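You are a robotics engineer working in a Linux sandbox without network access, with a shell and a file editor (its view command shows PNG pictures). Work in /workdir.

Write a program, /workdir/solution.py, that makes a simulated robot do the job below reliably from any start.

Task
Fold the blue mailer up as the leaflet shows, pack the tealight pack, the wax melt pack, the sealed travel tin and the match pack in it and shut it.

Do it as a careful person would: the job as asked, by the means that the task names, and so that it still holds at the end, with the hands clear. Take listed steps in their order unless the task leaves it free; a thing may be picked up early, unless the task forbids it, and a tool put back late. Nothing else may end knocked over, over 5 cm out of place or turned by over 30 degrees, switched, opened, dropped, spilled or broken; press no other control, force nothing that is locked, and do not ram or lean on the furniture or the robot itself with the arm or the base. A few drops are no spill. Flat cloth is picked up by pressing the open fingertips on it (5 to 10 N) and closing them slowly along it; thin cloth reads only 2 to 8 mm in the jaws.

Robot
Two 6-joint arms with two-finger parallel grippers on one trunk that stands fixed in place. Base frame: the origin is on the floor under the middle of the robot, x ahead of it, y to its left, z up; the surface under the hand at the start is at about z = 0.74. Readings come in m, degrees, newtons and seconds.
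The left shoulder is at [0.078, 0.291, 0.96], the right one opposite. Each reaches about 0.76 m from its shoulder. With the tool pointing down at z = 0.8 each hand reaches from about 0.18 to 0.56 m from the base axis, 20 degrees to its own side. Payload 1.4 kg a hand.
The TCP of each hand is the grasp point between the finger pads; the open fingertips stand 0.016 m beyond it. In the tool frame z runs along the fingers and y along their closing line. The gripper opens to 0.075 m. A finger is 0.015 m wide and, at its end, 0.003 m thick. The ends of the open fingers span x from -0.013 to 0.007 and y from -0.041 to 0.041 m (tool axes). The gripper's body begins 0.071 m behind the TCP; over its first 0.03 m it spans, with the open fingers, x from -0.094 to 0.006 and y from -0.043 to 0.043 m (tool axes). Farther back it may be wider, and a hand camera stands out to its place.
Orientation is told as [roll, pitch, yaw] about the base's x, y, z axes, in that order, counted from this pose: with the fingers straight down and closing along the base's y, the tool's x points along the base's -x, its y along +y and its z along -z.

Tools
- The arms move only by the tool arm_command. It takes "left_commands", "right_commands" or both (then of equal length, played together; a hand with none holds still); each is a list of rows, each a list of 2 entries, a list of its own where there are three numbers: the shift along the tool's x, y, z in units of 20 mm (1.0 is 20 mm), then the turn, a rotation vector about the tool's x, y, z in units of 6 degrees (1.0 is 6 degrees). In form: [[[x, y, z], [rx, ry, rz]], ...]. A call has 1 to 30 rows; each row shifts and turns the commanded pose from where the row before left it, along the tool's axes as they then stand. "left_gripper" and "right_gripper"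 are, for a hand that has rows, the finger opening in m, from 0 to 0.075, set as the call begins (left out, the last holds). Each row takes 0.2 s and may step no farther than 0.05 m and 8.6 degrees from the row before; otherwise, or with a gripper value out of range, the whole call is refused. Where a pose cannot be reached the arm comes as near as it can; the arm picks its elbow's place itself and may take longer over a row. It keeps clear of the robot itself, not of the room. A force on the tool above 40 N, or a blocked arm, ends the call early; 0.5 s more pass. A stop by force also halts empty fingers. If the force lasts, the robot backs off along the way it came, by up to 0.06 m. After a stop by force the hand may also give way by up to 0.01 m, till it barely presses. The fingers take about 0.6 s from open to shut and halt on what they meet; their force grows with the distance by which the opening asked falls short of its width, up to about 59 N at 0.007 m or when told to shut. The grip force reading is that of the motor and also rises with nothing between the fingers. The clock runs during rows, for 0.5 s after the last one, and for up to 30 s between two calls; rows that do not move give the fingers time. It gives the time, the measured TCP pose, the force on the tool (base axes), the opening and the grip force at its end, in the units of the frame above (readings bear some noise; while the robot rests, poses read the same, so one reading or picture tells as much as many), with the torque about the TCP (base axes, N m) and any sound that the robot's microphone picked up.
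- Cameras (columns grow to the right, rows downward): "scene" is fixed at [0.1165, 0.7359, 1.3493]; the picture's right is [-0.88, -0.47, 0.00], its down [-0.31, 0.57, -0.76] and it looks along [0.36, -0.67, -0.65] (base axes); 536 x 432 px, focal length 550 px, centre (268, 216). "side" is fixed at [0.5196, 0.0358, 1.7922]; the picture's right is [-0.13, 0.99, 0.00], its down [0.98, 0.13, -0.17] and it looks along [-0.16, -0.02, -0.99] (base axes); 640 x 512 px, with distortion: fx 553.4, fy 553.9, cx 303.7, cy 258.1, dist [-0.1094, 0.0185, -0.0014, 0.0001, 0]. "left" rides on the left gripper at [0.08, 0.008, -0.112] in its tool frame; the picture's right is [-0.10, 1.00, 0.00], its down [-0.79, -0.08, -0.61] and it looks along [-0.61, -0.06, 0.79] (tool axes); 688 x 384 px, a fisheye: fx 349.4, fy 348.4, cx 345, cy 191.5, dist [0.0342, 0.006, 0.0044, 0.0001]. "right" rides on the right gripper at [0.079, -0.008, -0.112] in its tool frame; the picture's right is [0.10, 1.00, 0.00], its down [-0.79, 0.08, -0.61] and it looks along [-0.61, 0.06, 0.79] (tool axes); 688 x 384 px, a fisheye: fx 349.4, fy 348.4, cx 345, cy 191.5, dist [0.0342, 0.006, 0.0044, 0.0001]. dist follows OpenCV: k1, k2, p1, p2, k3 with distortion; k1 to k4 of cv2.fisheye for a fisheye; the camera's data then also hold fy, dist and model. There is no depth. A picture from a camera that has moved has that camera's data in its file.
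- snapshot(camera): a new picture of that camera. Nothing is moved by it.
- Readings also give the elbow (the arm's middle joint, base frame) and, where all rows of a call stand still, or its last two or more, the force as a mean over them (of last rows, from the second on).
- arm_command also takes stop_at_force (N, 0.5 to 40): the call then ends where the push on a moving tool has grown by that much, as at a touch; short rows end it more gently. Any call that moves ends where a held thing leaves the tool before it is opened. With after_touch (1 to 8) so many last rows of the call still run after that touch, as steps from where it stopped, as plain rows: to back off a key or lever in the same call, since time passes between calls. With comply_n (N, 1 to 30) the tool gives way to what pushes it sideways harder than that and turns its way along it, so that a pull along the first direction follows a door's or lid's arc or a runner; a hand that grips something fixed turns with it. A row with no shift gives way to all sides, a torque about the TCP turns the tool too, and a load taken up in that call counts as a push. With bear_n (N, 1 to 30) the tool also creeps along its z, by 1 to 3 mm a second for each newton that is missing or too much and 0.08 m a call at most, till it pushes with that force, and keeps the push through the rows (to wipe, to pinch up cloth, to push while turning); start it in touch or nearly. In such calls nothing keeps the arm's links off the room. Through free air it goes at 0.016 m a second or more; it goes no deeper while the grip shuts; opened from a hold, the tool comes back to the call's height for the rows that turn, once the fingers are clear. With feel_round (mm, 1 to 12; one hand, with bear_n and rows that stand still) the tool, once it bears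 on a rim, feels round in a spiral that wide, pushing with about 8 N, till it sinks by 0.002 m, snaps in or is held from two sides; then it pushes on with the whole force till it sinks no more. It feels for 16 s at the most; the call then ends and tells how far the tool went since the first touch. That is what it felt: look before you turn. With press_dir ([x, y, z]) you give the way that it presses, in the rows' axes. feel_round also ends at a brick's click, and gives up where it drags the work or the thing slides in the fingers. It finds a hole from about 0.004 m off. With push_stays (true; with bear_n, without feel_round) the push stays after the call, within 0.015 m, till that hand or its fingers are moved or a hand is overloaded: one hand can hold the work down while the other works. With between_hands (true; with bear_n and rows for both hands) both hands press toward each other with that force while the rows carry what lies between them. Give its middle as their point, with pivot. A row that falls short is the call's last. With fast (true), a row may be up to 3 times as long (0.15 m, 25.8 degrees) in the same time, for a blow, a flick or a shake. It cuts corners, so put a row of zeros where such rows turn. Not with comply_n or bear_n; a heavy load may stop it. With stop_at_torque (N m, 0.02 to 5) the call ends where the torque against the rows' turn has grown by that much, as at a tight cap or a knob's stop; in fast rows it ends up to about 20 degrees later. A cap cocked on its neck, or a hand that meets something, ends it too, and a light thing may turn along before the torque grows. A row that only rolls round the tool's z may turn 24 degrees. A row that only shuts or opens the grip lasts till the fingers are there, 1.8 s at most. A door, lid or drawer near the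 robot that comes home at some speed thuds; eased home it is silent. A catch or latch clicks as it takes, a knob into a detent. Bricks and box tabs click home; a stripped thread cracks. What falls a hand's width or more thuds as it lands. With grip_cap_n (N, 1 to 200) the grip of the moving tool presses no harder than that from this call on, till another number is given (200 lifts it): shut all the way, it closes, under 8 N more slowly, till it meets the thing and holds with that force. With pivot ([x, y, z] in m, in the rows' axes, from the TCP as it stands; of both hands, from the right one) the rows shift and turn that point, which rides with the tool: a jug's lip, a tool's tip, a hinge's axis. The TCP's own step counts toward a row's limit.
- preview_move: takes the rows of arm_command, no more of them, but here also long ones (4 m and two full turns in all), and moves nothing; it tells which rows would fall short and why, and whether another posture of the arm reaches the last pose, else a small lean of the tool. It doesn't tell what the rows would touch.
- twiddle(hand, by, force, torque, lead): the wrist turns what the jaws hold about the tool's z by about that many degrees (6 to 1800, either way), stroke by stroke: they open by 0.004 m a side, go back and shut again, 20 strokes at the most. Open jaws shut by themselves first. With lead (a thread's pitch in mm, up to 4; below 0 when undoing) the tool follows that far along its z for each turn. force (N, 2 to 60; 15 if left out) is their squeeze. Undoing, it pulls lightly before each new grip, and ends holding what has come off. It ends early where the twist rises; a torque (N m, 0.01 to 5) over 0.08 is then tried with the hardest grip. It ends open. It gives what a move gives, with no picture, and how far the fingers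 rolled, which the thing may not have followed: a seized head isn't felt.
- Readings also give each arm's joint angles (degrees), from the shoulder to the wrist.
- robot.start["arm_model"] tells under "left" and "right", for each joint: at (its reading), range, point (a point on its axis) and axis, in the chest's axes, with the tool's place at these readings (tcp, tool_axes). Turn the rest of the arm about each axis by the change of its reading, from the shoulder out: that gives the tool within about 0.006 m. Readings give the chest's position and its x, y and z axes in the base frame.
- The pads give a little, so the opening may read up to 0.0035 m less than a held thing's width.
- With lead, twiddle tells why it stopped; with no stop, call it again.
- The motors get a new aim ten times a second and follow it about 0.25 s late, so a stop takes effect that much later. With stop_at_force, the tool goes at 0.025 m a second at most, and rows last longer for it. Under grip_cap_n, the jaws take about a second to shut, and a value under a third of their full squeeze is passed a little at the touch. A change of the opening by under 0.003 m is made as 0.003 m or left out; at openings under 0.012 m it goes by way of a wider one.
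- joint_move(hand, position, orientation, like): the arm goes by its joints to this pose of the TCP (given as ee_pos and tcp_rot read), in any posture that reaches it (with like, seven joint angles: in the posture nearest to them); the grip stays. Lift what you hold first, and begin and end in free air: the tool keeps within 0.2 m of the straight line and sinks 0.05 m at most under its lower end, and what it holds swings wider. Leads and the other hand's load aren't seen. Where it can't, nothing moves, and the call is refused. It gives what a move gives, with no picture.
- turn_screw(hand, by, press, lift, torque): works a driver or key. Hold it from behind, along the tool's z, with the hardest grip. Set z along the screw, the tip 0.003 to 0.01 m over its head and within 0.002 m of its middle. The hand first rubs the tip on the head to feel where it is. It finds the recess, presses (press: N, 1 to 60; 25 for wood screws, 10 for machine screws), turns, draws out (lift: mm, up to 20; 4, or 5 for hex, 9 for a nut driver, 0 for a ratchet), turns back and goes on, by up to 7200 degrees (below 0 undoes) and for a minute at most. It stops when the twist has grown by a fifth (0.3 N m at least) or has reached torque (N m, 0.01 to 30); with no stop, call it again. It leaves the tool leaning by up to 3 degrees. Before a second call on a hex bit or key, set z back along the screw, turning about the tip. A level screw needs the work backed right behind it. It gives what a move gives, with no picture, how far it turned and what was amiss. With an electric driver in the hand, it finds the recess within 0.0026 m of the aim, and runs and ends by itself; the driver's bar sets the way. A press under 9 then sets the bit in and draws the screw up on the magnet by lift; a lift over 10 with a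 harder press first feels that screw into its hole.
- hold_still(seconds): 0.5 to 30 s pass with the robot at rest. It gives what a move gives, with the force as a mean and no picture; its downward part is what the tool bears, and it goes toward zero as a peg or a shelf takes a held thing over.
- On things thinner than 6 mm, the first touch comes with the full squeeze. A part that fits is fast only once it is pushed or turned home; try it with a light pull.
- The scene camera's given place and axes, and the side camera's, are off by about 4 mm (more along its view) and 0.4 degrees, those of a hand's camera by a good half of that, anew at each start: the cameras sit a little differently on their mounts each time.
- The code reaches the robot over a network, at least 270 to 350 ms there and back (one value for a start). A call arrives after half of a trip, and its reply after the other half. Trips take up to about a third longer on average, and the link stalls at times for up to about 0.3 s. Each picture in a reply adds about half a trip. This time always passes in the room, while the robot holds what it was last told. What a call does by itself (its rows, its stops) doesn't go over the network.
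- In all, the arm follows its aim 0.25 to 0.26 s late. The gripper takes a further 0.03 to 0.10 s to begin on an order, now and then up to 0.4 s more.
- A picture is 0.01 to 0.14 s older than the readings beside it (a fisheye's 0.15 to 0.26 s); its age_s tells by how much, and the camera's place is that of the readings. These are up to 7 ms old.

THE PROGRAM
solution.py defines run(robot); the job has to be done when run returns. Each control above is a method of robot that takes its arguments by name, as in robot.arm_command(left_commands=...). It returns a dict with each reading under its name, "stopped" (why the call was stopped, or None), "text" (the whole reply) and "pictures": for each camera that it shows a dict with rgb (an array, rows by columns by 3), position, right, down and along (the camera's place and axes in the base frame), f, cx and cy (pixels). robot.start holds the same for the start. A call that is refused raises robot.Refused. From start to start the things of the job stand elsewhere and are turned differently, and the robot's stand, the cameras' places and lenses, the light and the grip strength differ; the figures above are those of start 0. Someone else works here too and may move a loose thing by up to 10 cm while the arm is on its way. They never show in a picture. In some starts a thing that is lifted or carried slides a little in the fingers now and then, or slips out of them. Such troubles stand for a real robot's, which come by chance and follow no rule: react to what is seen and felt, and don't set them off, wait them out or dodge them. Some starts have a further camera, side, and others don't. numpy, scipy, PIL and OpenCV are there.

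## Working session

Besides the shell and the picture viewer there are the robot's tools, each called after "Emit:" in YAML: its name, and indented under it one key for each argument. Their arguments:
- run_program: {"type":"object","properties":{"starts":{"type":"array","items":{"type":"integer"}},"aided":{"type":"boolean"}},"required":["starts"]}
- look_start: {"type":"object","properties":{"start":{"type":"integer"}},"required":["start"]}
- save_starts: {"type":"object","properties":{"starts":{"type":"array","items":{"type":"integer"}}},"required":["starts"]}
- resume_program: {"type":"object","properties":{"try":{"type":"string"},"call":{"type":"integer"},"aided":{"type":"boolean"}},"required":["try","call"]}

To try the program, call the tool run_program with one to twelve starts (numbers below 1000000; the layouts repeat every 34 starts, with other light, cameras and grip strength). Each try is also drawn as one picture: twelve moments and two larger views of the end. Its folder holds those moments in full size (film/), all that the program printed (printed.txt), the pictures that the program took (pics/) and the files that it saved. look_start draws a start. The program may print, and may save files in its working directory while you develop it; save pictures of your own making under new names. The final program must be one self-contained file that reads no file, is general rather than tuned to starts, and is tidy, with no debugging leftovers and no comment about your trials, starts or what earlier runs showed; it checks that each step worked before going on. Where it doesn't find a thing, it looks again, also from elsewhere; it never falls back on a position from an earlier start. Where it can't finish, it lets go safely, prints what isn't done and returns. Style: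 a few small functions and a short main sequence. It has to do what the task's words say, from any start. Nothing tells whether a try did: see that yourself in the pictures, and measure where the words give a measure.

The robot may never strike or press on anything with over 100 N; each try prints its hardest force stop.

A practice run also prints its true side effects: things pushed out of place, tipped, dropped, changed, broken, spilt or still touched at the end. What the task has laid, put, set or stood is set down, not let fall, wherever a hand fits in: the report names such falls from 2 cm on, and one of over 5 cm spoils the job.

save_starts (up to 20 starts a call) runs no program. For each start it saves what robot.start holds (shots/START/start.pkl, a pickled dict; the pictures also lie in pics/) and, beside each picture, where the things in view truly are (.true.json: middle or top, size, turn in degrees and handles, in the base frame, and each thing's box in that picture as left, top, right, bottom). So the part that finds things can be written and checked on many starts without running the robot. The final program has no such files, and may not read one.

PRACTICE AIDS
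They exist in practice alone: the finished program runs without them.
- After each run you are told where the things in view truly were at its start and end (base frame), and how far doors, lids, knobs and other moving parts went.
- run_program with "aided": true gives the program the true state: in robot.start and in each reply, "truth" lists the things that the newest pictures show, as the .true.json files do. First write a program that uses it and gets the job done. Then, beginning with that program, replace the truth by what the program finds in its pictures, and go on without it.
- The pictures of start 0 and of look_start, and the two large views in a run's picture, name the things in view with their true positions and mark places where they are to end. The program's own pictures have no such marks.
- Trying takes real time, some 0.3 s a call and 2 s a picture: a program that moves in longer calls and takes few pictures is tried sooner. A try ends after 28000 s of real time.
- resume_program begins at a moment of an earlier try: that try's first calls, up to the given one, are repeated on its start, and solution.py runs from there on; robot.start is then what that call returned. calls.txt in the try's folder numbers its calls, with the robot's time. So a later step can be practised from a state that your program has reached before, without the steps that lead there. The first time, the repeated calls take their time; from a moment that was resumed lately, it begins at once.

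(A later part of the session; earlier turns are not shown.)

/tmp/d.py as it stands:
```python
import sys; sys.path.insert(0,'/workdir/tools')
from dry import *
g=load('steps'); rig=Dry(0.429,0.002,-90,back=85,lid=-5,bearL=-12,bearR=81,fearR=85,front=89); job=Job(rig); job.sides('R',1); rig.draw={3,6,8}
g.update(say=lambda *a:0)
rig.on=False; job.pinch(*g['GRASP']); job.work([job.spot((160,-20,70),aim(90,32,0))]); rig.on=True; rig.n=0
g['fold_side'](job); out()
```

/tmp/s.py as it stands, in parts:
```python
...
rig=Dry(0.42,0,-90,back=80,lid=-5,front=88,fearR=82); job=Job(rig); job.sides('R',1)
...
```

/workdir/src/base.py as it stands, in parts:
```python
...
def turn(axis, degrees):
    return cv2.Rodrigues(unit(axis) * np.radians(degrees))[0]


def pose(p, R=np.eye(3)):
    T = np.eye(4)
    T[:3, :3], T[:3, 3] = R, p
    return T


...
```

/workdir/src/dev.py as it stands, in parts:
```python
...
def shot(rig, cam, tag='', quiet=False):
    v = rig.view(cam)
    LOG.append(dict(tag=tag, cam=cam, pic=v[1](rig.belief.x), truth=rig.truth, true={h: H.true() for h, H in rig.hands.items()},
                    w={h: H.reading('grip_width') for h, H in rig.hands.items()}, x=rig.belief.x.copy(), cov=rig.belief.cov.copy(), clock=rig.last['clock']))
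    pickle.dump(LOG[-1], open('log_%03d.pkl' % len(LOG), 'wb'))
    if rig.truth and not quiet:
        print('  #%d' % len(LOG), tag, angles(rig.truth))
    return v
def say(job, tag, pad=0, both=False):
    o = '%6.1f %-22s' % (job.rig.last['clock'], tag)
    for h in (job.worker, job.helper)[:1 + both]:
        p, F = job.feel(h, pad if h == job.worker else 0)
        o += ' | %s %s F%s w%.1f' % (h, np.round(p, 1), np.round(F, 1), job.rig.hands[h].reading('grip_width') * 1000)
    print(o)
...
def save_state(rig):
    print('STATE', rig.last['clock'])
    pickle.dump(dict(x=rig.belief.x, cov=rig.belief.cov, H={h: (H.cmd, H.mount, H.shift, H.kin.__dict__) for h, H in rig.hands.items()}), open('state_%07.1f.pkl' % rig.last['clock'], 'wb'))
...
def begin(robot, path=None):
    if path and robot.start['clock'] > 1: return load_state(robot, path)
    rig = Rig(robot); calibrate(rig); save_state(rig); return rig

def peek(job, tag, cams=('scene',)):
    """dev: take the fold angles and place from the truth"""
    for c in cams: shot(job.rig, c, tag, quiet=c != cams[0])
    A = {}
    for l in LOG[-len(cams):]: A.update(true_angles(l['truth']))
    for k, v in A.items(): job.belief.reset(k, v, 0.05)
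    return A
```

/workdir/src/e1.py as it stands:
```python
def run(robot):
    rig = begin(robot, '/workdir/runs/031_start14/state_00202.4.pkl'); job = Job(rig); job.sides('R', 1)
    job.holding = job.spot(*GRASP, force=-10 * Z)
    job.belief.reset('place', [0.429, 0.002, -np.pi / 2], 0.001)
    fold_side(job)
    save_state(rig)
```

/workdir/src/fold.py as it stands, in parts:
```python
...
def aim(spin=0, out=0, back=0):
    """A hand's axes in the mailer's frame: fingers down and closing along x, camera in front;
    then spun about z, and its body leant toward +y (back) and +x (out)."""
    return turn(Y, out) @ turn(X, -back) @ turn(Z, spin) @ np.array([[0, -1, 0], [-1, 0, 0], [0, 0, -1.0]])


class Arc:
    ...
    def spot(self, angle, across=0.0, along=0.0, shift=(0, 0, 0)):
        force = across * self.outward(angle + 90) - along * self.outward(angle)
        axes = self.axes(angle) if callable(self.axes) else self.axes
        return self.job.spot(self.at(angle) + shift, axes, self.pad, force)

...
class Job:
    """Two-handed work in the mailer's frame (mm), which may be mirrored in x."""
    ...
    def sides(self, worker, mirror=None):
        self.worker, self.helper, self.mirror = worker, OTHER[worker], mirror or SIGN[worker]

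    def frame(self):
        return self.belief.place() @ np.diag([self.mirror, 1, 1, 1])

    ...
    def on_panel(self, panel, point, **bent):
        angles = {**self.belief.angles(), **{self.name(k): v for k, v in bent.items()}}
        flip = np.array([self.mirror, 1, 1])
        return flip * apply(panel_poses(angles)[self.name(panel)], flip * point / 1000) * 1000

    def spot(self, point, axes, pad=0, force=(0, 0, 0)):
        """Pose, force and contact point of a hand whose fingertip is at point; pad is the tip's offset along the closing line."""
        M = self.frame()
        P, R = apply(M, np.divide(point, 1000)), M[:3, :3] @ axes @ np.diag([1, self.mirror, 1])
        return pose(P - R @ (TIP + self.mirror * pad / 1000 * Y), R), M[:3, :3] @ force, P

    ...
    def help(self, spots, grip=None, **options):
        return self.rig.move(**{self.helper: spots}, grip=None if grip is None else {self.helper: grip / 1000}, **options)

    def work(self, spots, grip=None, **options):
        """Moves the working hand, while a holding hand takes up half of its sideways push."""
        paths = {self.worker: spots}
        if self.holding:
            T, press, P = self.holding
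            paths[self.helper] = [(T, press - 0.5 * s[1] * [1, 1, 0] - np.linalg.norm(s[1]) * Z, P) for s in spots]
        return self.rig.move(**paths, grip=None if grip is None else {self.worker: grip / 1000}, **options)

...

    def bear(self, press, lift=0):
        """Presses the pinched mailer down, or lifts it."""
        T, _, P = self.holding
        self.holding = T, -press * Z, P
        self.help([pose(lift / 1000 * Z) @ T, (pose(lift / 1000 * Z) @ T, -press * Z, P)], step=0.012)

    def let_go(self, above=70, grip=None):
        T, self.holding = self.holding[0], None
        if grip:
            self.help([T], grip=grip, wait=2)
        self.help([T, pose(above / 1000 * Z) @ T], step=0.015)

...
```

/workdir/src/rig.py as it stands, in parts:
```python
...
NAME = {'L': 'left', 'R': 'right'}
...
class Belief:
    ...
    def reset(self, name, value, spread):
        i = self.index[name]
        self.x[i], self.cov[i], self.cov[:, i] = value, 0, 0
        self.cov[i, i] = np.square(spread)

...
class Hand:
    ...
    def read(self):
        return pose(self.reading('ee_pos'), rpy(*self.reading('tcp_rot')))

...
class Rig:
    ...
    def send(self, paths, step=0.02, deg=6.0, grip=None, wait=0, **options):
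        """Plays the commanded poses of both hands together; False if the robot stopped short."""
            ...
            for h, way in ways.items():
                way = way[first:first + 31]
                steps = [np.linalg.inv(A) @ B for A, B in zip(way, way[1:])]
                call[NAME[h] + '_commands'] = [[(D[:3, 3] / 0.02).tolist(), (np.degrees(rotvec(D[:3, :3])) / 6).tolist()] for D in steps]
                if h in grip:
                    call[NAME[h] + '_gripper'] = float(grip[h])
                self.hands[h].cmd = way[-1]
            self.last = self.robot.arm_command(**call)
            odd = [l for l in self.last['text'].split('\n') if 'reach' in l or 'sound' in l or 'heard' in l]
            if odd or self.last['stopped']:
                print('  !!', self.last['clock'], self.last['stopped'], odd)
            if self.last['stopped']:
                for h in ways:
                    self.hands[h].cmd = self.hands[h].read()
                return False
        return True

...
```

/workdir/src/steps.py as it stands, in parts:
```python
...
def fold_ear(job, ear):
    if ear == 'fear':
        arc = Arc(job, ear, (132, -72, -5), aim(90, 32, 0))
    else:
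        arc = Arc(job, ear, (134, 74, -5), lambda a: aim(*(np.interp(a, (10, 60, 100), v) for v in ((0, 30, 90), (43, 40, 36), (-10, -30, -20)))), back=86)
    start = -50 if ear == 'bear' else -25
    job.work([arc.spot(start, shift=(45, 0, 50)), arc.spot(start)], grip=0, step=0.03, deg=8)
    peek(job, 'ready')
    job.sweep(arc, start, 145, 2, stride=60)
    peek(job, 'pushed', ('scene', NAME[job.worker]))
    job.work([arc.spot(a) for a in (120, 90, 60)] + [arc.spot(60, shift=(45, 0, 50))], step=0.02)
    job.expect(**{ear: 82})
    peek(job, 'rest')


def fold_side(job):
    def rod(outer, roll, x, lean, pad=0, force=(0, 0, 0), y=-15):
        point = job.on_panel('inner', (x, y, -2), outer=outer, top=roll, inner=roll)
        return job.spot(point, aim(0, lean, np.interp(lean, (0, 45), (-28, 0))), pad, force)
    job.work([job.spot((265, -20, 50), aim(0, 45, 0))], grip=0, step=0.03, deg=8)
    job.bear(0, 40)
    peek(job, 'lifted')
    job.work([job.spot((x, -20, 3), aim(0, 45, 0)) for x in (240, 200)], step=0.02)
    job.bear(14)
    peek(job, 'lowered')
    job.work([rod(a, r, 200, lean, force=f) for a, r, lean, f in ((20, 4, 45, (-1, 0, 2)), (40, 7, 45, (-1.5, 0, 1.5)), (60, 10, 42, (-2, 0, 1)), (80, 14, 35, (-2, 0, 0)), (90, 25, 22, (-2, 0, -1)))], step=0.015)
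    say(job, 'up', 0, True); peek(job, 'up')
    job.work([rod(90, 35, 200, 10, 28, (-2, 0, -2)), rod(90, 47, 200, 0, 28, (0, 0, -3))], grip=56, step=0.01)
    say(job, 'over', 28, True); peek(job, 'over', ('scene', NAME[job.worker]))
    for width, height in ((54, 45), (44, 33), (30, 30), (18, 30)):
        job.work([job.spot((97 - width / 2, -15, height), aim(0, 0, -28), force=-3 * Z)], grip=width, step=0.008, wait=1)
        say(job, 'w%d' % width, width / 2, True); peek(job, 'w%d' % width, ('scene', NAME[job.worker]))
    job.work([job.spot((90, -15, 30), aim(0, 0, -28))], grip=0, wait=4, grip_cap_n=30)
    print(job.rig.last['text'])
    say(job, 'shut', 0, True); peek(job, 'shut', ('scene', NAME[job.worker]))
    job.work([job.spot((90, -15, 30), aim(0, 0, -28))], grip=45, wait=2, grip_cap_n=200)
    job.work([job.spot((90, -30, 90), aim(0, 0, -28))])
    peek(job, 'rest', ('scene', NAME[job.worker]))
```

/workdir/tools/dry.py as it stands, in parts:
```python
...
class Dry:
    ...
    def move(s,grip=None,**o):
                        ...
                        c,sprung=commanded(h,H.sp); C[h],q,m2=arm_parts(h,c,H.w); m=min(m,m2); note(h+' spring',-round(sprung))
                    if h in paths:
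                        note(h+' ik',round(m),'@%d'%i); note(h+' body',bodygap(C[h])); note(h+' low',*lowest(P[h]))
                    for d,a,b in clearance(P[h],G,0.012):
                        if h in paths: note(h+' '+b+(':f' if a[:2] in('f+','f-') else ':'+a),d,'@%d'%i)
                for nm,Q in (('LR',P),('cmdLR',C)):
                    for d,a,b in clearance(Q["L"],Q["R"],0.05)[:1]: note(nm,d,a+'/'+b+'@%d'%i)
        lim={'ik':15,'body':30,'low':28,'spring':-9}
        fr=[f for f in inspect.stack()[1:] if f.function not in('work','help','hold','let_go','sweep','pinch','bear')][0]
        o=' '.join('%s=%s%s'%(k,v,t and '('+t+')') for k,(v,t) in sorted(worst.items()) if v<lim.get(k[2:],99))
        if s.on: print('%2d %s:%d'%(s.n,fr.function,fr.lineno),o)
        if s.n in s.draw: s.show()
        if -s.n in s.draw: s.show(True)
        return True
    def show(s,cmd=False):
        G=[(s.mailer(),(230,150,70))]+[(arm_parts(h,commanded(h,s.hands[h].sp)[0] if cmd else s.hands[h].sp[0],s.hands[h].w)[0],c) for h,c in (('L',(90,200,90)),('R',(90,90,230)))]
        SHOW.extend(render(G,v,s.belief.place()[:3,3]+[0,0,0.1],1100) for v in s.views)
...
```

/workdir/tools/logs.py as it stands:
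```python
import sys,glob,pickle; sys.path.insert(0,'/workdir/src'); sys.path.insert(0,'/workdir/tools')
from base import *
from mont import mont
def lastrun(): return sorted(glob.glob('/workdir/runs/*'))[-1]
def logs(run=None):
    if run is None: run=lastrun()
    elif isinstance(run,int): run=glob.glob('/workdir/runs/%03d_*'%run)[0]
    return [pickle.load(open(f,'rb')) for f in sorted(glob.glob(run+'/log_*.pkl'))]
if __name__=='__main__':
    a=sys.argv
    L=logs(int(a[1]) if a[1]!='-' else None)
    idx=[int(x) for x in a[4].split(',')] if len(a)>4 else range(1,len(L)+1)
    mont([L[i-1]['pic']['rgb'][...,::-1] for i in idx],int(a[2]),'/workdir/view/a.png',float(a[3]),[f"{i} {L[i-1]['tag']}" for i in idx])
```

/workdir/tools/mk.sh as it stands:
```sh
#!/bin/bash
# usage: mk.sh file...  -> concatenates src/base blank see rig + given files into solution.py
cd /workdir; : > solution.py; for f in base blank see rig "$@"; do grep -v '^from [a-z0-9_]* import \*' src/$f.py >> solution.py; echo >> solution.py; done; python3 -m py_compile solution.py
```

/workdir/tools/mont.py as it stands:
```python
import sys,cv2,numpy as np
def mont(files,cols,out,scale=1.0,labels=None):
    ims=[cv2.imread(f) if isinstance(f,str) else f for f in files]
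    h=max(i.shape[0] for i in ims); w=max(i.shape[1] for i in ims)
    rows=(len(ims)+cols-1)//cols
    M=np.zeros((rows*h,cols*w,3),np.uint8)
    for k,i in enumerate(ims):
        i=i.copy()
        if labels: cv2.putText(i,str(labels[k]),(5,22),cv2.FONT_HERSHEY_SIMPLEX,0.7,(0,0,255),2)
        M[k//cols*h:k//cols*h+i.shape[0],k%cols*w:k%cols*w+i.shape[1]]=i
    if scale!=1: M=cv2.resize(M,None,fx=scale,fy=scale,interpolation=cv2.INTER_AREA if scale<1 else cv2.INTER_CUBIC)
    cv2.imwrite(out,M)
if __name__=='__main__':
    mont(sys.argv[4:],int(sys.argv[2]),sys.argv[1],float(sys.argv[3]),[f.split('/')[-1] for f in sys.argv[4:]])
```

View /workdir/view/a.png

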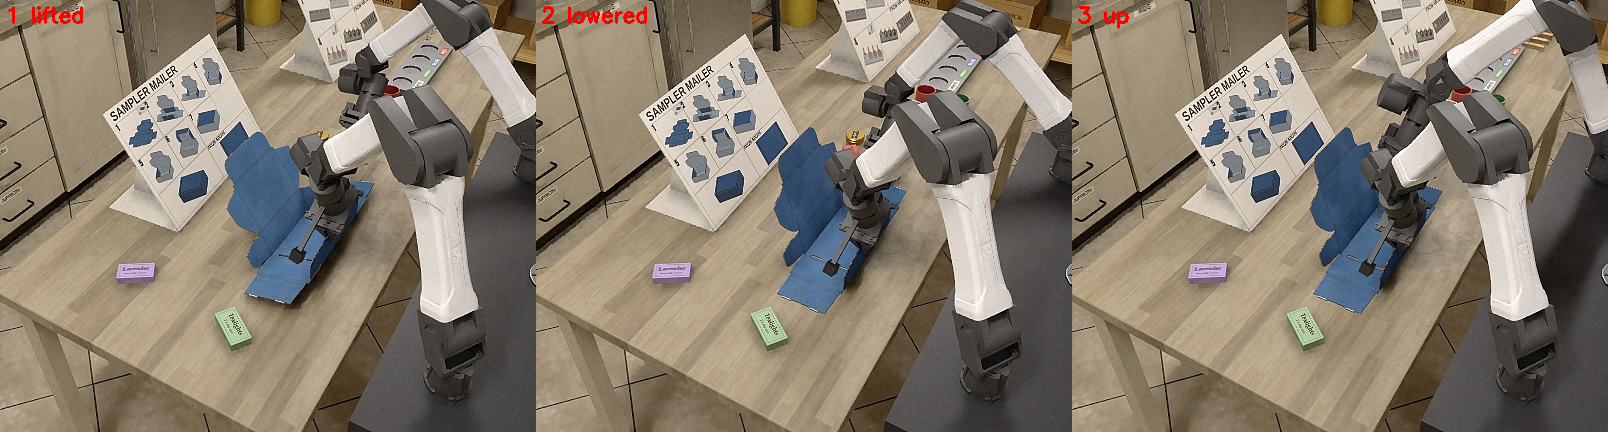

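View /workdir/runs/032_start14/film.png

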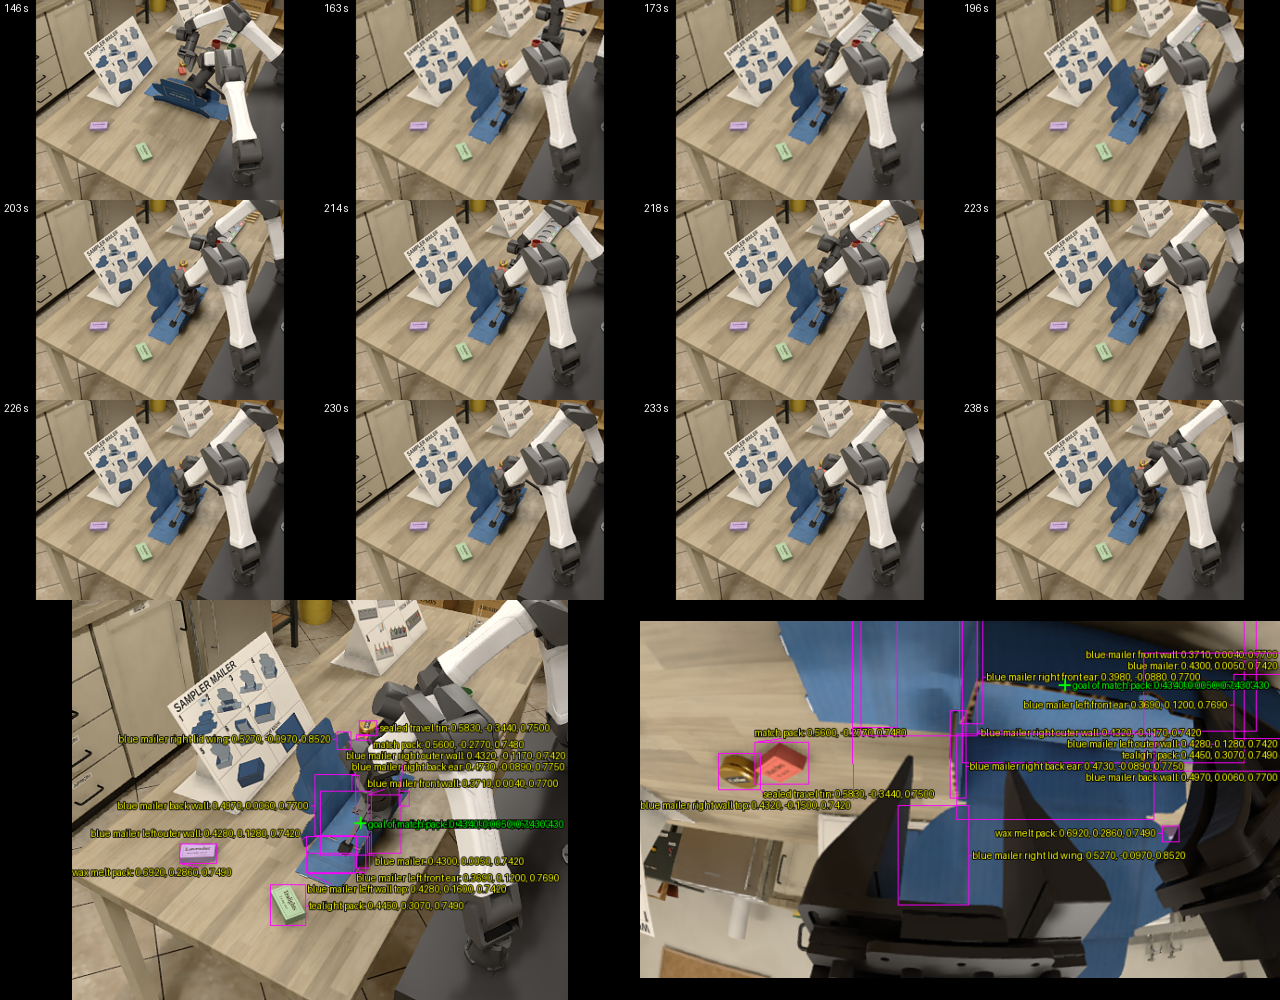

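```bash
cd /workdir; python3 - <<'EOF'
s=open('src/fold.py').read()
a=s.index("    def bear("); b=s.index("    def let_go")
s=s[:a]+'''    def bear(self, press):
        """Presses the pinched mailer down."""
        T, _, P = self.holding
        self.holding = T, -press * Z, P
        self.help([T, self.holding], step=0.012)

    def heel(self, degrees):
        """Lifts the pinched mailer's +x side, about the far end of its other side flap."""
        M, foot = self.frame(), np.array([-0.2, 0, 0])
        R = turn(Y, -degrees)
        self.help([self.holding[0], M @ pose(foot - R @ foot, R) @ np.linalg.inv(M) @ self.holding[0]], step=0.012)

'''+s[b:]
open('src/fold.py','w').write(s)
s=open('src/steps.py').read()
s=s.replace('''    job.bear(0, 40)
    peek(job, 'lifted')
    job.work([job.spot((x, -20, 3), aim(0, 45, 0)) for x in (240, 200)], step=0.02)
    job.bear(14)
    peek(job, 'lowered')
    job.work([rod(a, r, 200, lean, force=f) for a, r, lean, f in ((20, 4, 45, (-1, 0, 2)), (40, 7, 45, (-1.5, 0, 1.5)),''','''    job.heel(12)
    peek(job, 'lifted', ('right',))
    job.holding, held = None, job.holding
    job.work([job.spot((x, -15, 10), aim(0, 45, 0)) for x in (240, 185)], step=0.02)
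    say(job, 'under', 0, True)
    job.holding = held
    job.bear(16)
    say(job, 'lowered', 0, True); peek(job, 'lowered', ('right',))
    job.work([rod(a, r, 192, lean, force=f) for a, r, lean, f in ((20, 4, 45, (-2, 0, 1.5)), (40, 7, 45, (-2, 0, 1.5)),''')
s=s.replace("say(job, 'up', 0, True); peek(job, 'up')","say(job, 'up', 0, True); peek(job, 'up', ('right',))")
s=s.replace("    print(job.rig.last['text'])\n","")
a=s.index("def fold_side")
s=s[:a]+s[a:].replace("('scene', NAME[job.worker])","('right',)")
open('src/steps.py','w').write(s)
EOF
sed -i "s/'pinch','bear')/'pinch','bear','heel')/" tools/dry.py; python3 /tmp/d.py; tools/mk.sh dev fold steps e1
```

```text
 1 fold_side:111 L front:f=0(@0)
 2 fold_side:112 L front:f=0(@0)
 3 fold_side:115 R innerR:f=5(@1)
 4 fold_side:118 L front:f=0(@0)
 5 fold_side:120 L front:f=0(@0)
 6 fold_side:122 L front:f=0(@0) LR=28(rail/f+1@1)
 7 fold_side:125 L front:f=0(@0) LR=25(rail/f+1@0) R fearR:f=2(@0)
 8 fold_side:125 L front:f=0(@0) LR=37(rail/f+1@0) R fearR:f=1(@0)
 9 fold_side:125 L front:f=0(@0) LR=46(j6/j6@0) R fearR:f=1(@0)
10 fold_side:125 L front:f=0(@0) R fearR:f=1(@0)
11 fold_side:127 L front:f=0(@0) R fearR:f=0(@0)
12 fold_side:129 L front:f=0(@0)
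13 fold_side:130 L front:f=0(@0) LR=49(rail/f+1@0)
```

Emit:
resume_program:
  try: "031_start14"
  call: 111
  aided: true

```text
start 14: the program ran to its end; ended at 238 s after 23 calls; force stops 0; side effects: sampler box front is still touched; picture: runs/033_start14/film.png
truly, at the start (base frame, m): blue mailer middle [0.435, -0.082, 0.741], turned 2.0 degrees; tealight pack middle [0.445, 0.307, 0.749], turned 145.0 degrees; blue mailer inside top [0.435, -0.078, 0.743], turned 2.0 degrees; wax melt pack middle [0.692, 0.286, 0.749], turned -147.0 degrees; sealed travel tin middle [0.583, -0.344, 0.75], turned 106.0 degrees; match pack middle [0.487, -0.296, 0.748], turned 131.0 degrees; blue votive cup middle [0.39, -0.51, 0.766], turned -90.0 degrees; green votive cup middle [0.39, -0.61, 0.766], turned -90.0 degrees; white votive cup middle [0.49, -0.51, 0.766], turned -90.0 degrees; red votive cup middle [0.49, -0.61, 0.766], turned -90.0 degrees; blue mailer left lid wing middle [0.325, 0.09, 0.741], turned to 0.0 degrees (shut 90.0, open 0.0); blue mailer left back ear middle [0.316, 0.001, 0.741], turned to 0.0 degrees (shut 90.0, open 0.0); blue mailer lid middle [0.429, 0.093, 0.741], turned to -0.0 degrees (shut 90.0, open 0.0); blue mailer left inner wall middle [0.249, -0.089, 0.741], turned to -0.0 degrees (shut 90.0, open 0.0); blue mailer left wall top middle [0.281, -0.088, 0.741], turned to -0.0 degrees (shut 90.0, open 0.0); blue mailer tuck flap middle [0.426, 0.175, 0.741], turned to -0.0 degrees (shut 90.0, open 0.0)
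truly, at the end (base frame, m): blue mailer middle [0.429, 0.005, 0.742], turned -90.0 degrees; tealight pack middle [0.445, 0.307, 0.749], turned 145.0 degrees; blue mailer inside top [0.433, 0.005, 0.743], turned -90.0 degrees; wax melt pack middle [0.692, 0.286, 0.749], turned -147.0 degrees; sealed travel tin middle [0.583, -0.344, 0.75], turned 106.0 degrees; match pack middle [0.56, -0.277, 0.748], turned 130.0 degrees; blue mailer right inner wall middle [0.43, -0.1, 0.807], turned to 68.0 degrees (shut 90.0, open 0.0); blue mailer front wall middle [0.37, 0.004, 0.77], turned to 89.0 degrees (shut 90.0, open 0.0); blue mailer left front ear middle [0.368, 0.12, 0.769], turned to -0.9 degrees (shut 90.0, open 0.0); blue mailer right front ear middle [0.396, -0.087, 0.77], turned to 86.0 degrees (shut 90.0, open 0.0); blue mailer right wall top middle [0.43, -0.125, 0.79], turned to 32.2 degrees (shut 90.0, open 0.0); blue mailer right outer wall middle [0.43, -0.107, 0.764], turned to 51.2 degrees (shut 90.0, open 0.0); blue mailer right back ear middle [0.468, -0.089, 0.773], turned to 80.7 degrees (shut 90.0, open 0.0); blue mailer left outer wall middle [0.428, 0.127, 0.742], turned to 0.8 degrees (shut 90.0, open 0.0); blue mailer right lid wing middle [0.514, -0.098, 0.855], turned to 0.0 degrees (shut 90.0, open 0.0); blue mailer left wall top middle [0.428, 0.16, 0.742], turned to 1.3 degrees (shut 90.0, open 0.0)
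truly, parts that move: blue mailer left lid wing turns from 90 (shut) to 0 (open) degrees: 0 at the start, 0 to 0 on the way, 0 at the end; blue mailer left back ear turns from 90 (shut) to 0 (open) degrees: 0 at the start, -11.8 to 0 on the way, -11.8 at the end; blue mailer lid turns from 90 (shut) to 0 (open) degrees: -0 at the start, -0 to -0 on the way, -0 at the end; blue mailer left inner wall turns from 90 (shut) to 0 (open) degrees: -0 at the start, -0 to 3.4 on the way, 3.4 at the end; blue mailer left wall top turns from 90 (shut) to 0 (open) degrees: -0 at the start, -0 to 4 on the way, 1.3 at the end; blue mailer tuck flap turns from 90 (shut) to 0 (open) degrees: -0 at the start, -0 to -0 on the way, -0 at the end; blue mailer front wall turns from 90 (shut) to 0 (open) degrees: 89.6 at the start, 86.1 to 89.8 on the way, 89 at the end; blue mailer left front ear turns from 90 (shut) to 0 (open) degrees: -1.2 at the start, -1.2 to -0.9 on the way, -0.9 at the end
  #1 lifted M[425   9 772] y-90.0 t11 front=86 outerL=2 topL=4 back=74 fearR=85 bearL=-12 innerL=3
 210.8 under                  | R [186.4 -15.5   7.2] F[0.1 0.4 0.3] w0.0 | L [-58.3 -66.6  54.3] F[0.6 0.  0.3] w2.3
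 213.7 lowered                | R [186.6 -15.9   7.2] F[-0.   0.5  0.3] w0.0 | L [-47.  -66.   28.6] F[  0.5   0.9 -18.1] w2.3
  #2 lowered M[428   4 742] y-90.0 t0 innerR=7 topR=8 front=90 outerR=15 fearR=85 bearR=81 back=74
 218.0 up                     | R [ 71.9 -13.6  89.1] F[-2.9  0.4 -1.7] w0.0 | L [-47.1 -66.2  28.5] F[  1.7   1.  -20.4] w2.3
  #3 up M[428   4 742] y-90.0 t0 innerR=13 topR=29 front=90 outerR=90 fearR=90 bearR=93
 220.4 over                   | R [ 44.9 -16.1  67.8] F[ 0.5  2.  -4.9] w56.6 | L [-46.6 -67.   28.5] F[  0.6   1.  -21.1] w2.3
  #4 over M[428   4 741] y-90.0 t0 innerR=27 topR=64 front=90 outerR=89 fearR=90 bearR=97 back=75
 222.5 w54                    | R [ 45.5 -16.4  48.6] F[-0.5  1.9 -5.5] w53.6 | L [-46.6 -66.8  28.5] F[  0.6   1.  -21.1] w2.3
  #5 w54 M[428   4 741] y-90.0 t0 topR=51 innerR=64 fearR=90 outerR=90 front=90 bearR=96 back=76
 224.4 w44                    | R [ 51.  -14.4  38.1] F[-0.4  1.7 -5.6] w43.7 | L [-46.6 -66.8  28.5] F[  0.6   1.  -21.1] w2.3
  #6 w44 M[428   4 741] y-90.0 t0 innerR=82 topR=47 outerR=90 fearR=90 front=90 bearR=93 back=76
  !! 226.8 stopped in row 2 (right hand): the held thing left the tool; the commanded pose is now the measured one []
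 226.8 w30                    | R [ 65.2 -12.5  40.1] F[0. 0. 0.] w30.4 | L [-45.7 -64.1  29. ] F[0. 0. 0.] w2.3
  #7 w30 M[429   3 742] y-90.0 t0 innerR=103 topR=38 outerR=90 fearR=90 front=90 bearR=91 back=77
 231.2 w18                    | R [ 74.4 -12.6  38. ] F[-0.5  2.5 -7. ] w20.1 | L [-47.2 -66.3  27.6] F[  0.4   0.8 -20.6] w2.3
  #8 w18 M[429   5 741] y-90.0 t0 topR=41 innerR=114 outerR=89 fearR=90 front=89 bearR=89 back=79
 233.5 shut                   | R [ 85.4 -12.9  38.2] F[-0.3  2.2 -4.2] w16.0 | L [-47.4 -66.1  27.9] F[  0.5   0.7 -17.7] w2.3
  #9 shut M[429   5 741] y-90.0 t0 topR=46 innerR=117 outerR=90 fearR=90 front=89 bearR=90 back=80
  #10 rest M[429   5 742] y-90.0 t0 innerR=68 front=89 fearR=86 topR=32 outerR=51 bearR=81
STATE 237.2
```

```bash
cd /workdir
python3 - <<'EOF'
s=open('src/steps.py').read()
s=s.replace('''def fold_side(job):''','''def right_back(job):
    """Stands the back wall up again by pressing its ear down."""
    axes = aim(90, 22, -15)
    top = job.on_panel('bear', (135, 104, 1))
    low = job.on_panel('bear', (135, 104, 1), back=93)
    job.work([job.spot(top + (30, 0, 50), axes), job.spot(top + 15 * Z, axes)], grip=0, step=0.03, deg=8)
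    job.work([job.spot(top, axes), job.spot(low, axes, force=-2.5 * Z)], step=0.008, wait=1)
    say(job, 'pressed'); peek(job, 'pressed', ('right', 'scene'))
    job.work([job.spot(top + 15 * Z, axes), job.spot(top + (30, 0, 50), axes)], step=0.015)
    peek(job, 'rest', ('right', 'scene'))


def fold_side(job):''')
s=s.replace('''        job.work([job.spot((97 - width / 2, -15, height), aim(0, 0, -28), force=-3 * Z)], grip=width, step=0.008, wait=1)
''','''        job.work([job.spot((97 - width / 2, -15, height), aim(0, 0, -28), force=-5 * Z)], step=0.008)
        job.rig.send({}, grip={job.worker: width / 1000}, wait=1)
''')
s=s.replace('''    job.work([job.spot((90, -15, 30), aim(0, 0, -28))], grip=0, wait=4, grip_cap_n=30)
''','''    job.rig.send({}, grip={job.worker: 0}, wait=4, grip_cap_n=30)
''')
s=s.replace("job.work([job.spot((90, -15, 30), aim(0, 0, -28))], grip=45, wait=2, grip_cap_n=200)","job.rig.send({}, grip={job.worker: 0.045}, wait=2, grip_cap_n=200)")
open('src/steps.py','w').write(s)
s=open('src/e1.py').read()
s=s.replace("    fold_side(job)","    right_back(job); save_state(rig)\n    fold_side(job)")
open('src/e1.py','w').write(s)
s=open('src/rig.py').read()
s=s.replace("if 'reach' in l or 'sound' in l or 'heard' in l]","if 'reach' in l or 'sound' in l or 'heard' in l or 'click' in l]")
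open('src/rig.py','w').write(s)
s=open('tools/dry.py').read()
s=s.replace("    def show(s,cmd=False):","    def send(s,paths,grip=None,**o):\n        for h,w in (grip or {}).items(): s.hands[h].w=w\n        return True\n    def show(s,cmd=False):")
open('tools/dry.py','w').write(s)
EOF
sed -i "s/^g\['fold_side'\](job); out()/g['right_back'](job); g['fold_side'](job); out()/; s/back=85/back=75/" /tmp/d.py; python3 /tmp/d.py | head -5; tools/mk.sh dev fold steps e1
```

```text
 1 right_back:112 L front:f=0(@0)
 2 right_back:113 L front:f=0(@0) LR=47(rail/rail@1) R bearR:f=0(@0) cmdLR=48(rail/rail@0)
 3 right_back:115 L front:f=0(@0) LR=49(rail/rail@0) R bearR:f=2(@0)
 4 fold_side:123 L front:f=0(@0)
 5 fold_side:124 L front:f=0(@0)
```

Emit:
resume_program:
  try: "031_start14"
  call: 111
  aided: true

```text
start 14: the program ran to its end; ended at 248 s after 34 calls; force stops 0; side effects: sampler box front is still touched; picture: runs/034_start14/film.png
truly, at the start (base frame, m): blue mailer middle [0.435, -0.082, 0.741], turned 2.0 degrees; tealight pack middle [0.445, 0.307, 0.749], turned 145.0 degrees; blue mailer inside top [0.435, -0.078, 0.743], turned 2.0 degrees; wax melt pack middle [0.692, 0.286, 0.749], turned -147.0 degrees; sealed travel tin middle [0.583, -0.344, 0.75], turned 106.0 degrees; match pack middle [0.487, -0.296, 0.748], turned 131.0 degrees; blue votive cup middle [0.39, -0.51, 0.766], turned -90.0 degrees; green votive cup middle [0.39, -0.61, 0.766], turned -90.0 degrees; white votive cup middle [0.49, -0.51, 0.766], turned -90.0 degrees; red votive cup middle [0.49, -0.61, 0.766], turned -90.0 degrees; blue mailer left lid wing middle [0.325, 0.09, 0.741], turned to 0.0 degrees (shut 90.0, open 0.0); blue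 mailer left back ear middle [0.316, 0.001, 0.741], turned to 0.0 degrees (shut 90.0, open 0.0); blue mailer lid middle [0.429, 0.093, 0.741], turned to -0.0 degrees (shut 90.0, open 0.0); blue mailer left inner wall middle [0.249, -0.089, 0.741], turned to -0.0 degrees (shut 90.0, open 0.0); blue mailer left wall top middle [0.281, -0.088, 0.741], turned to -0.0 degrees (shut 90.0, open 0.0); blue mailer tuck flap middle [0.426, 0.175, 0.741], turned to -0.0 degrees (shut 90.0, open 0.0)
truly, at the end (base frame, m): blue mailer middle [0.426, 0.003, 0.742], turned -90.0 degrees; tealight pack middle [0.445, 0.307, 0.749], turned 145.0 degrees; blue mailer inside top [0.43, 0.003, 0.743], turned -90.0 degrees; wax melt pack middle [0.692, 0.286, 0.749], turned -147.0 degrees; sealed travel tin middle [0.583, -0.344, 0.75], turned 106.0 degrees; match pack middle [0.56, -0.277, 0.748], turned 130.0 degrees; blue mailer right wall top middle [0.426, -0.087, 0.801], turned to 69.6 degrees (shut 90.0, open 0.0); blue mailer front wall middle [0.367, 0.003, 0.77], turned to 89.9 degrees (shut 90.0, open 0.0); blue mailer left front ear middle [0.367, 0.119, 0.769], turned to -0.9 degrees (shut 90.0, open 0.0); blue mailer right front ear middle [0.393, -0.087, 0.769], turned to 89.6 degrees (shut 90.0, open 0.0); blue mailer right inner wall middle [0.426, -0.083, 0.773], turned to 108.8 degrees (shut 90.0, open 0.0); blue mailer right outer wall middle [0.426, -0.09, 0.771], turned to 89.8 degrees (shut 90.0, open 0.0); blue mailer right back ear middle [0.461, -0.087, 0.771], turned to 89.5 degrees (shut 90.0, open 0.0); blue mailer left outer wall middle [0.427, 0.125, 0.742], turned to 0.8 degrees (shut 90.0, open 0.0); blue mailer right lid wing middle [0.499, -0.1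, 0.857], turned to 0.0 degrees (shut 90.0, open 0.0); blue mailer left wall top middle [0.427, 0.158, 0.742], turned to 1.3 degrees (shut 90.0, open 0.0)
truly, parts that move: blue mailer left lid wing turns from 90 (shut) to 0 (open) degrees: 0 at the start, 0 to 0 on the way, 0 at the end; blue mailer left back ear turns from 90 (shut) to 0 (open) degrees: 0 at the start, -11.8 to 0 on the way, -11.8 at the end; blue mailer lid turns from 90 (shut) to 0 (open) degrees: -0 at the start, -5.3 to -0 on the way, -5.3 at the end; blue mailer left inner wall turns from 90 (shut) to 0 (open) degrees: -0 at the start, -0 to 2.8 on the way, 2.8 at the end; blue mailer left wall top turns from 90 (shut) to 0 (open) degrees: -0 at the start, -0 to 3.4 on the way, 1.3 at the end; blue mailer tuck flap turns from 90 (shut) to 0 (open) degrees: -0 at the start, -0 to -0 on the way, -0 at the end; blue mailer front wall turns from 90 (shut) to 0 (open) degrees: 89.6 at the start, 86.3 to 90.8 on the way, 89.9 at the end; blue mailer left front ear turns from 90 (shut) to 0 (open) degrees: -1.2 at the start, -1.2 to -0.9 on the way, -0.9 at the end
 207.2 pressed                | R [99.6 12.8 48.1] F[-1.1  2.3 -5.5] w0.0
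  #1 pressed M[429   2 741] y-90.0 t0 bearR=79 front=89 fearR=85 back=92
  #3 rest M[429   2 742] y-90.0 t0 front=90 bearR=79 fearR=85
STATE 210.5
  #5 lifted M[425   7 772] y-90.0 t11 front=86 outerL=2 topL=3 back=85 bearL=-12 fearR=85 innerL=3
 219.3 under                  | R [186.2 -15.2   6. ] F[0.3 0.3 0.7] w0.0 | L [-55.7 -66.4  54.2] F[ 0.3 -0.1  1.1] w2.3
 222.2 lowered                | R [186.4 -15.4   6.2] F[0.3 0.3 0.7] w0.0 | L [-46.  -67.1  28.5] F[  0.4   0.9 -17.9] w2.3
  #6 lowered M[426   3 743] y-90.0 t1 innerR=7 topR=8 front=91 outerR=15 fearR=85 bearR=79 back=84
 226.4 up                     | R [ 70.8 -14.7  86.9] F[-2.3  0.2 -0.6] w0.0 | L [-46.1 -67.1  28.4] F[  1.6   1.  -20.2] w2.3
  #7 up M[426   3 742] y-90.0 t0 innerR=13 topR=34 front=90 outerR=90 fearR=90 bearR=90 lid=-5
 228.9 over                   | R [ 47.8 -15.8  63.3] F[ 0.7  0.6 -2.6] w55.5 | L [-46.2 -68.   28.3] F[  0.5   1.  -21. ] w2.3
  #8 over M[426   3 742] y-90.0 t0 innerR=15 topR=83 front=90 fearR=89 outerR=84 bearR=88 back=82
 232.1 w54                    | R [ 45.2 -18.5  40. ] F[ 0.2  0.1 -3.1] w55.5 | L [-46.3 -68.8  27.9] F[  0.5   1.  -22.9] w2.3
  #9 w54 M[426   3 742] y-90.0 t0 innerR=40 topR=81 fearR=90 outerR=90 front=90 bearR=93 back=83
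 235.2 w44                    | R [ 54.5 -20.8  27.3] F[ 0.4  0.1 -2.9] w43.7 | L [-46.3 -68.8  27.9] F[  0.5   1.  -22.9] w2.3
  #10 w44 M[426   3 742] y-90.0 t0 innerR=46 fearR=89 outerR=88 topR=92 front=90 bearR=89 back=85
 238.2 w30                    | R [ 66.9 -21.3  22.6] F[ 0.6 -0.7 -1.6] w29.6 | L [-46.3 -68.8  27.9] F[  0.5   1.  -22.9] w2.3
  #11 w30 M[426   3 742] y-90.0 t0 fearR=90 innerR=56 outerR=90 topR=98 front=90 bearR=90 back=86
 241.0 w18                    | R [ 76.  -22.2  21.6] F[ 1.7 -0.5 -0.5] w20.5 | L [-46.2 -68.9  27.9] F[  0.5   1.1 -22.9] w2.3
  #12 w18 M[426   3 742] y-90.0 t0 fearR=90 innerR=79 outerR=90 topR=85 front=90 bearR=90 back=86
 243.3 shut                   | R [ 90.2 -22.4  22. ] F[ 0.8 -0.  -1.6] w8.7 | L [-46.1 -68.9  27.9] F[  0.4   1.  -22.9] w2.3
  #13 shut M[426   3 742] y-90.0 t0 fearR=90 innerR=110 outerR=90 topR=70 front=90 bearR=90 back=86
  #14 rest M[426   3 742] y-90.0 t0 topR=70 front=90 fearR=90 innerR=109 outerR=90 bearR=90
STATE 247.0
```

```bash
cd /workdir
tail -1 runs/034_start14/calls.txt
cat > src/e1.py <<'EOF'
def run(robot):
    rig = begin(robot, '/workdir/runs/034_start14/state_00247.0.pkl'); job = Job(rig); job.sides('R', 1)
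    job.belief.reset('place', [0.426, 0.003, -np.pi / 2], 0.001)
    job.holding = None
    shot(rig, 'right', 'before')
    axes = aim(90, 13, -10)
    job.work([job.spot((92, -5, 90), axes)], grip=0, step=0.02, deg=8)
    job.work([job.spot((90, -5, 66), axes)], step=0.01)
    for f in (3, 8, 14, 20, 28):
        job.work([job.spot((90, -5, 62), axes, force=-f * Z)], step=0.008, wait=1)
        say(job, 'press %d' % f); peek(job, 'p', ('right',)); print([k for k in rig.last if not k.startswith(('left', 'right'))])
    job.work([job.spot((90, -5, 66), axes), job.spot((110, -20, 110), aim(0, 20, -20))], step=0.015, grip=75)
    peek(job, 'rest', ('right', 'scene'))
    save_state(rig)
EOF
tools/mk.sh dev fold steps e1
```

```text
145 247.2 s snapshot
```

Emit:
resume_program:
  try: "034_start14"
  call: 145
  aided: true

```text
start 14: the program ran to its end; ended at 270 s after 16 calls; force stops 0; side effects: sampler box front is still touched; picture: runs/035_start14/film.png
truly, at the start (base frame, m): blue mailer middle [0.435, -0.082, 0.741], turned 2.0 degrees; tealight pack middle [0.445, 0.307, 0.749], turned 145.0 degrees; blue mailer inside top [0.435, -0.078, 0.743], turned 2.0 degrees; wax melt pack middle [0.692, 0.286, 0.749], turned -147.0 degrees; sealed travel tin middle [0.583, -0.344, 0.75], turned 106.0 degrees; match pack middle [0.487, -0.296, 0.748], turned 131.0 degrees; blue votive cup middle [0.39, -0.51, 0.766], turned -90.0 degrees; green votive cup middle [0.39, -0.61, 0.766], turned -90.0 degrees; white votive cup middle [0.49, -0.51, 0.766], turned -90.0 degrees; red votive cup middle [0.49, -0.61, 0.766], turned -90.0 degrees; blue mailer left lid wing middle [0.325, 0.09, 0.741], turned to 0.0 degrees (shut 90.0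, open 0.0); blue mailer left back ear middle [0.316, 0.001, 0.741], turned to 0.0 degrees (shut 90.0, open 0.0); blue mailer lid middle [0.429, 0.093, 0.741], turned to -0.0 degrees (shut 90.0, open 0.0); blue mailer left inner wall middle [0.249, -0.089, 0.741], turned to -0.0 degrees (shut 90.0, open 0.0); blue mailer left wall top middle [0.281, -0.088, 0.741], turned to -0.0 degrees (shut 90.0, open 0.0); blue mailer tuck flap middle [0.426, 0.175, 0.741], turned to -0.0 degrees (shut 90.0, open 0.0)
truly, at the end (base frame, m): blue mailer middle [0.426, 0.003, 0.742], turned -90.0 degrees; tealight pack middle [0.445, 0.307, 0.749], turned 145.0 degrees; blue mailer inside top [0.43, 0.003, 0.743], turned -90.0 degrees; wax melt pack middle [0.692, 0.286, 0.749], turned -147.0 degrees; sealed travel tin middle [0.583, -0.344, 0.75], turned 106.0 degrees; match pack middle [0.56, -0.277, 0.748], turned 130.0 degrees; blue mailer front wall middle [0.367, 0.003, 0.77], turned to 90.0 degrees (shut 90.0, open 0.0); blue mailer left front ear middle [0.367, 0.119, 0.769], turned to -0.9 degrees (shut 90.0, open 0.0); blue mailer right wall top middle [0.426, -0.087, 0.801], turned to 69.8 degrees (shut 90.0, open 0.0); blue mailer right inner wall middle [0.426, -0.083, 0.773], turned to 107.6 degrees (shut 90.0, open 0.0); blue mailer right outer wall middle [0.426, -0.091, 0.771], turned to 89.7 degrees (shut 90.0, open 0.0); blue mailer right front ear middle [0.393, -0.087, 0.769], turned to 89.5 degrees (shut 90.0, open 0.0); blue mailer left outer wall middle [0.427, 0.125, 0.742], turned to 0.8 degrees (shut 90.0, open 0.0); blue mailer right lid wing middle [0.506, -0.101, 0.856], turned to -1.5 degrees (shut 90.0, open 0.0); blue mailer right back ear middle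 [0.463, -0.087, 0.772], turned to 89.6 degrees (shut 90.0, open 0.0); blue mailer left wall top middle [0.427, 0.158, 0.742], turned to 1.3 degrees (shut 90.0, open 0.0)
truly, parts that move: blue mailer left lid wing turns from 90 (shut) to 0 (open) degrees: 0 at the start, 0 to 0 on the way, 0 at the end; blue mailer left back ear turns from 90 (shut) to 0 (open) degrees: 0 at the start, -11.8 to 0 on the way, -11.8 at the end; blue mailer lid turns from 90 (shut) to 0 (open) degrees: -0 at the start, -5.3 to -0 on the way, -5.3 at the end; blue mailer left inner wall turns from 90 (shut) to 0 (open) degrees: -0 at the start, -0 to 2.8 on the way, 2.8 at the end; blue mailer left wall top turns from 90 (shut) to 0 (open) degrees: -0 at the start, -0 to 3.4 on the way, 1.3 at the end; blue mailer tuck flap turns from 90 (shut) to 0 (open) degrees: -0 at the start, -0 to -0 on the way, -0 at the end; blue mailer front wall turns from 90 (shut) to 0 (open) degrees: 89.6 at the start, 86.3 to 90.8 on the way, 90 at the end; blue mailer left front ear turns from 90 (shut) to 0 (open) degrees: -1.2 at the start, -1.2 to -0.9 on the way, -0.9 at the end
  #1 before M[426   3 742] y-90.0 t0 topR=70 front=90 fearR=90 innerR=109 outerR=90 bearR=90
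 253.8 press 3                | R [92.7 -7.6 62.2] F[-0.3  0.7 -3.5] w0.0
  #2 p M[426   3 741] y-90.0 t0 topR=70 innerR=108 outerR=90 front=90 fearR=90 bearR=90 back=86
['stopped', 'text', 'clock', 'chest position', 'chest axes', 'truth', 'pictures']
 255.9 press 8                | R [91.4 -8.2 61.7] F[-0.4  0.9 -8.2] w0.0
  #3 p M[426   3 741] y-90.0 t0 topR=70 innerR=108 outerR=90 front=90 fearR=90 bearR=90 back=86
['stopped', 'text', 'clock', 'chest position', 'chest axes', 'truth', 'pictures']
 258.1 press 14               | R [91.4 -8.5 61.2] F[ -0.4   1.2 -13.9] w0.0
  #4 p M[426   3 741] y-90.0 t0 topR=70 innerR=108 outerR=90 front=90 fearR=90 bearR=90 back=86
['stopped', 'text', 'clock', 'chest position', 'chest axes', 'truth', 'pictures']
 260.4 press 20               | R [91.2 -9.2 60.6] F[ -0.5   1.4 -19.6] w0.0
  #5 p M[426   3 741] y-90.0 t0 topR=70 innerR=108 outerR=90 front=90 fearR=90 bearR=90 back=86
['stopped', 'text', 'clock', 'chest position', 'chest axes', 'truth', 'pictures']
 263.0 press 28               | R [ 91.6 -12.   57.7] F[ -0.6   1.3 -26.6] w0.0
  #6 p M[426   3 741] y-90.0 t0 topR=70 innerR=107 outerR=90 front=90 fearR=90 bearR=90 back=86
['stopped', 'text', 'clock', 'chest position', 'chest axes', 'truth', 'pictures']
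  #7 rest M[426   3 742] y-90.0 t0 front=90 topR=70 innerR=108 outerR=90 fearR=90 wingR=-2 bearR=90
STATE 269.2
```

```bash
cd /workdir; python3 tools/logs.py - 2 1.2 1,6,7,8; ls runs/035_start14 runs/035_start14/film | head -50
```

```text
runs/035_start14:
calls.txt
film
film.png
log_001.pkl
log_002.pkl
log_003.pkl
log_004.pkl
log_005.pkl
log_006.pkl
log_007.pkl
log_008.pkl
pics
printed.txt
solution.py
state_00269.2.pkl

runs/035_start14/film:
00_202s.png
01_215s.png
02_215s.png
03_226s.png
04_238s.png
05_238s.png
06_252s.png
07_252s.png
08_269s.png
09_270s.png
10_270s.png
11_270s.png
```

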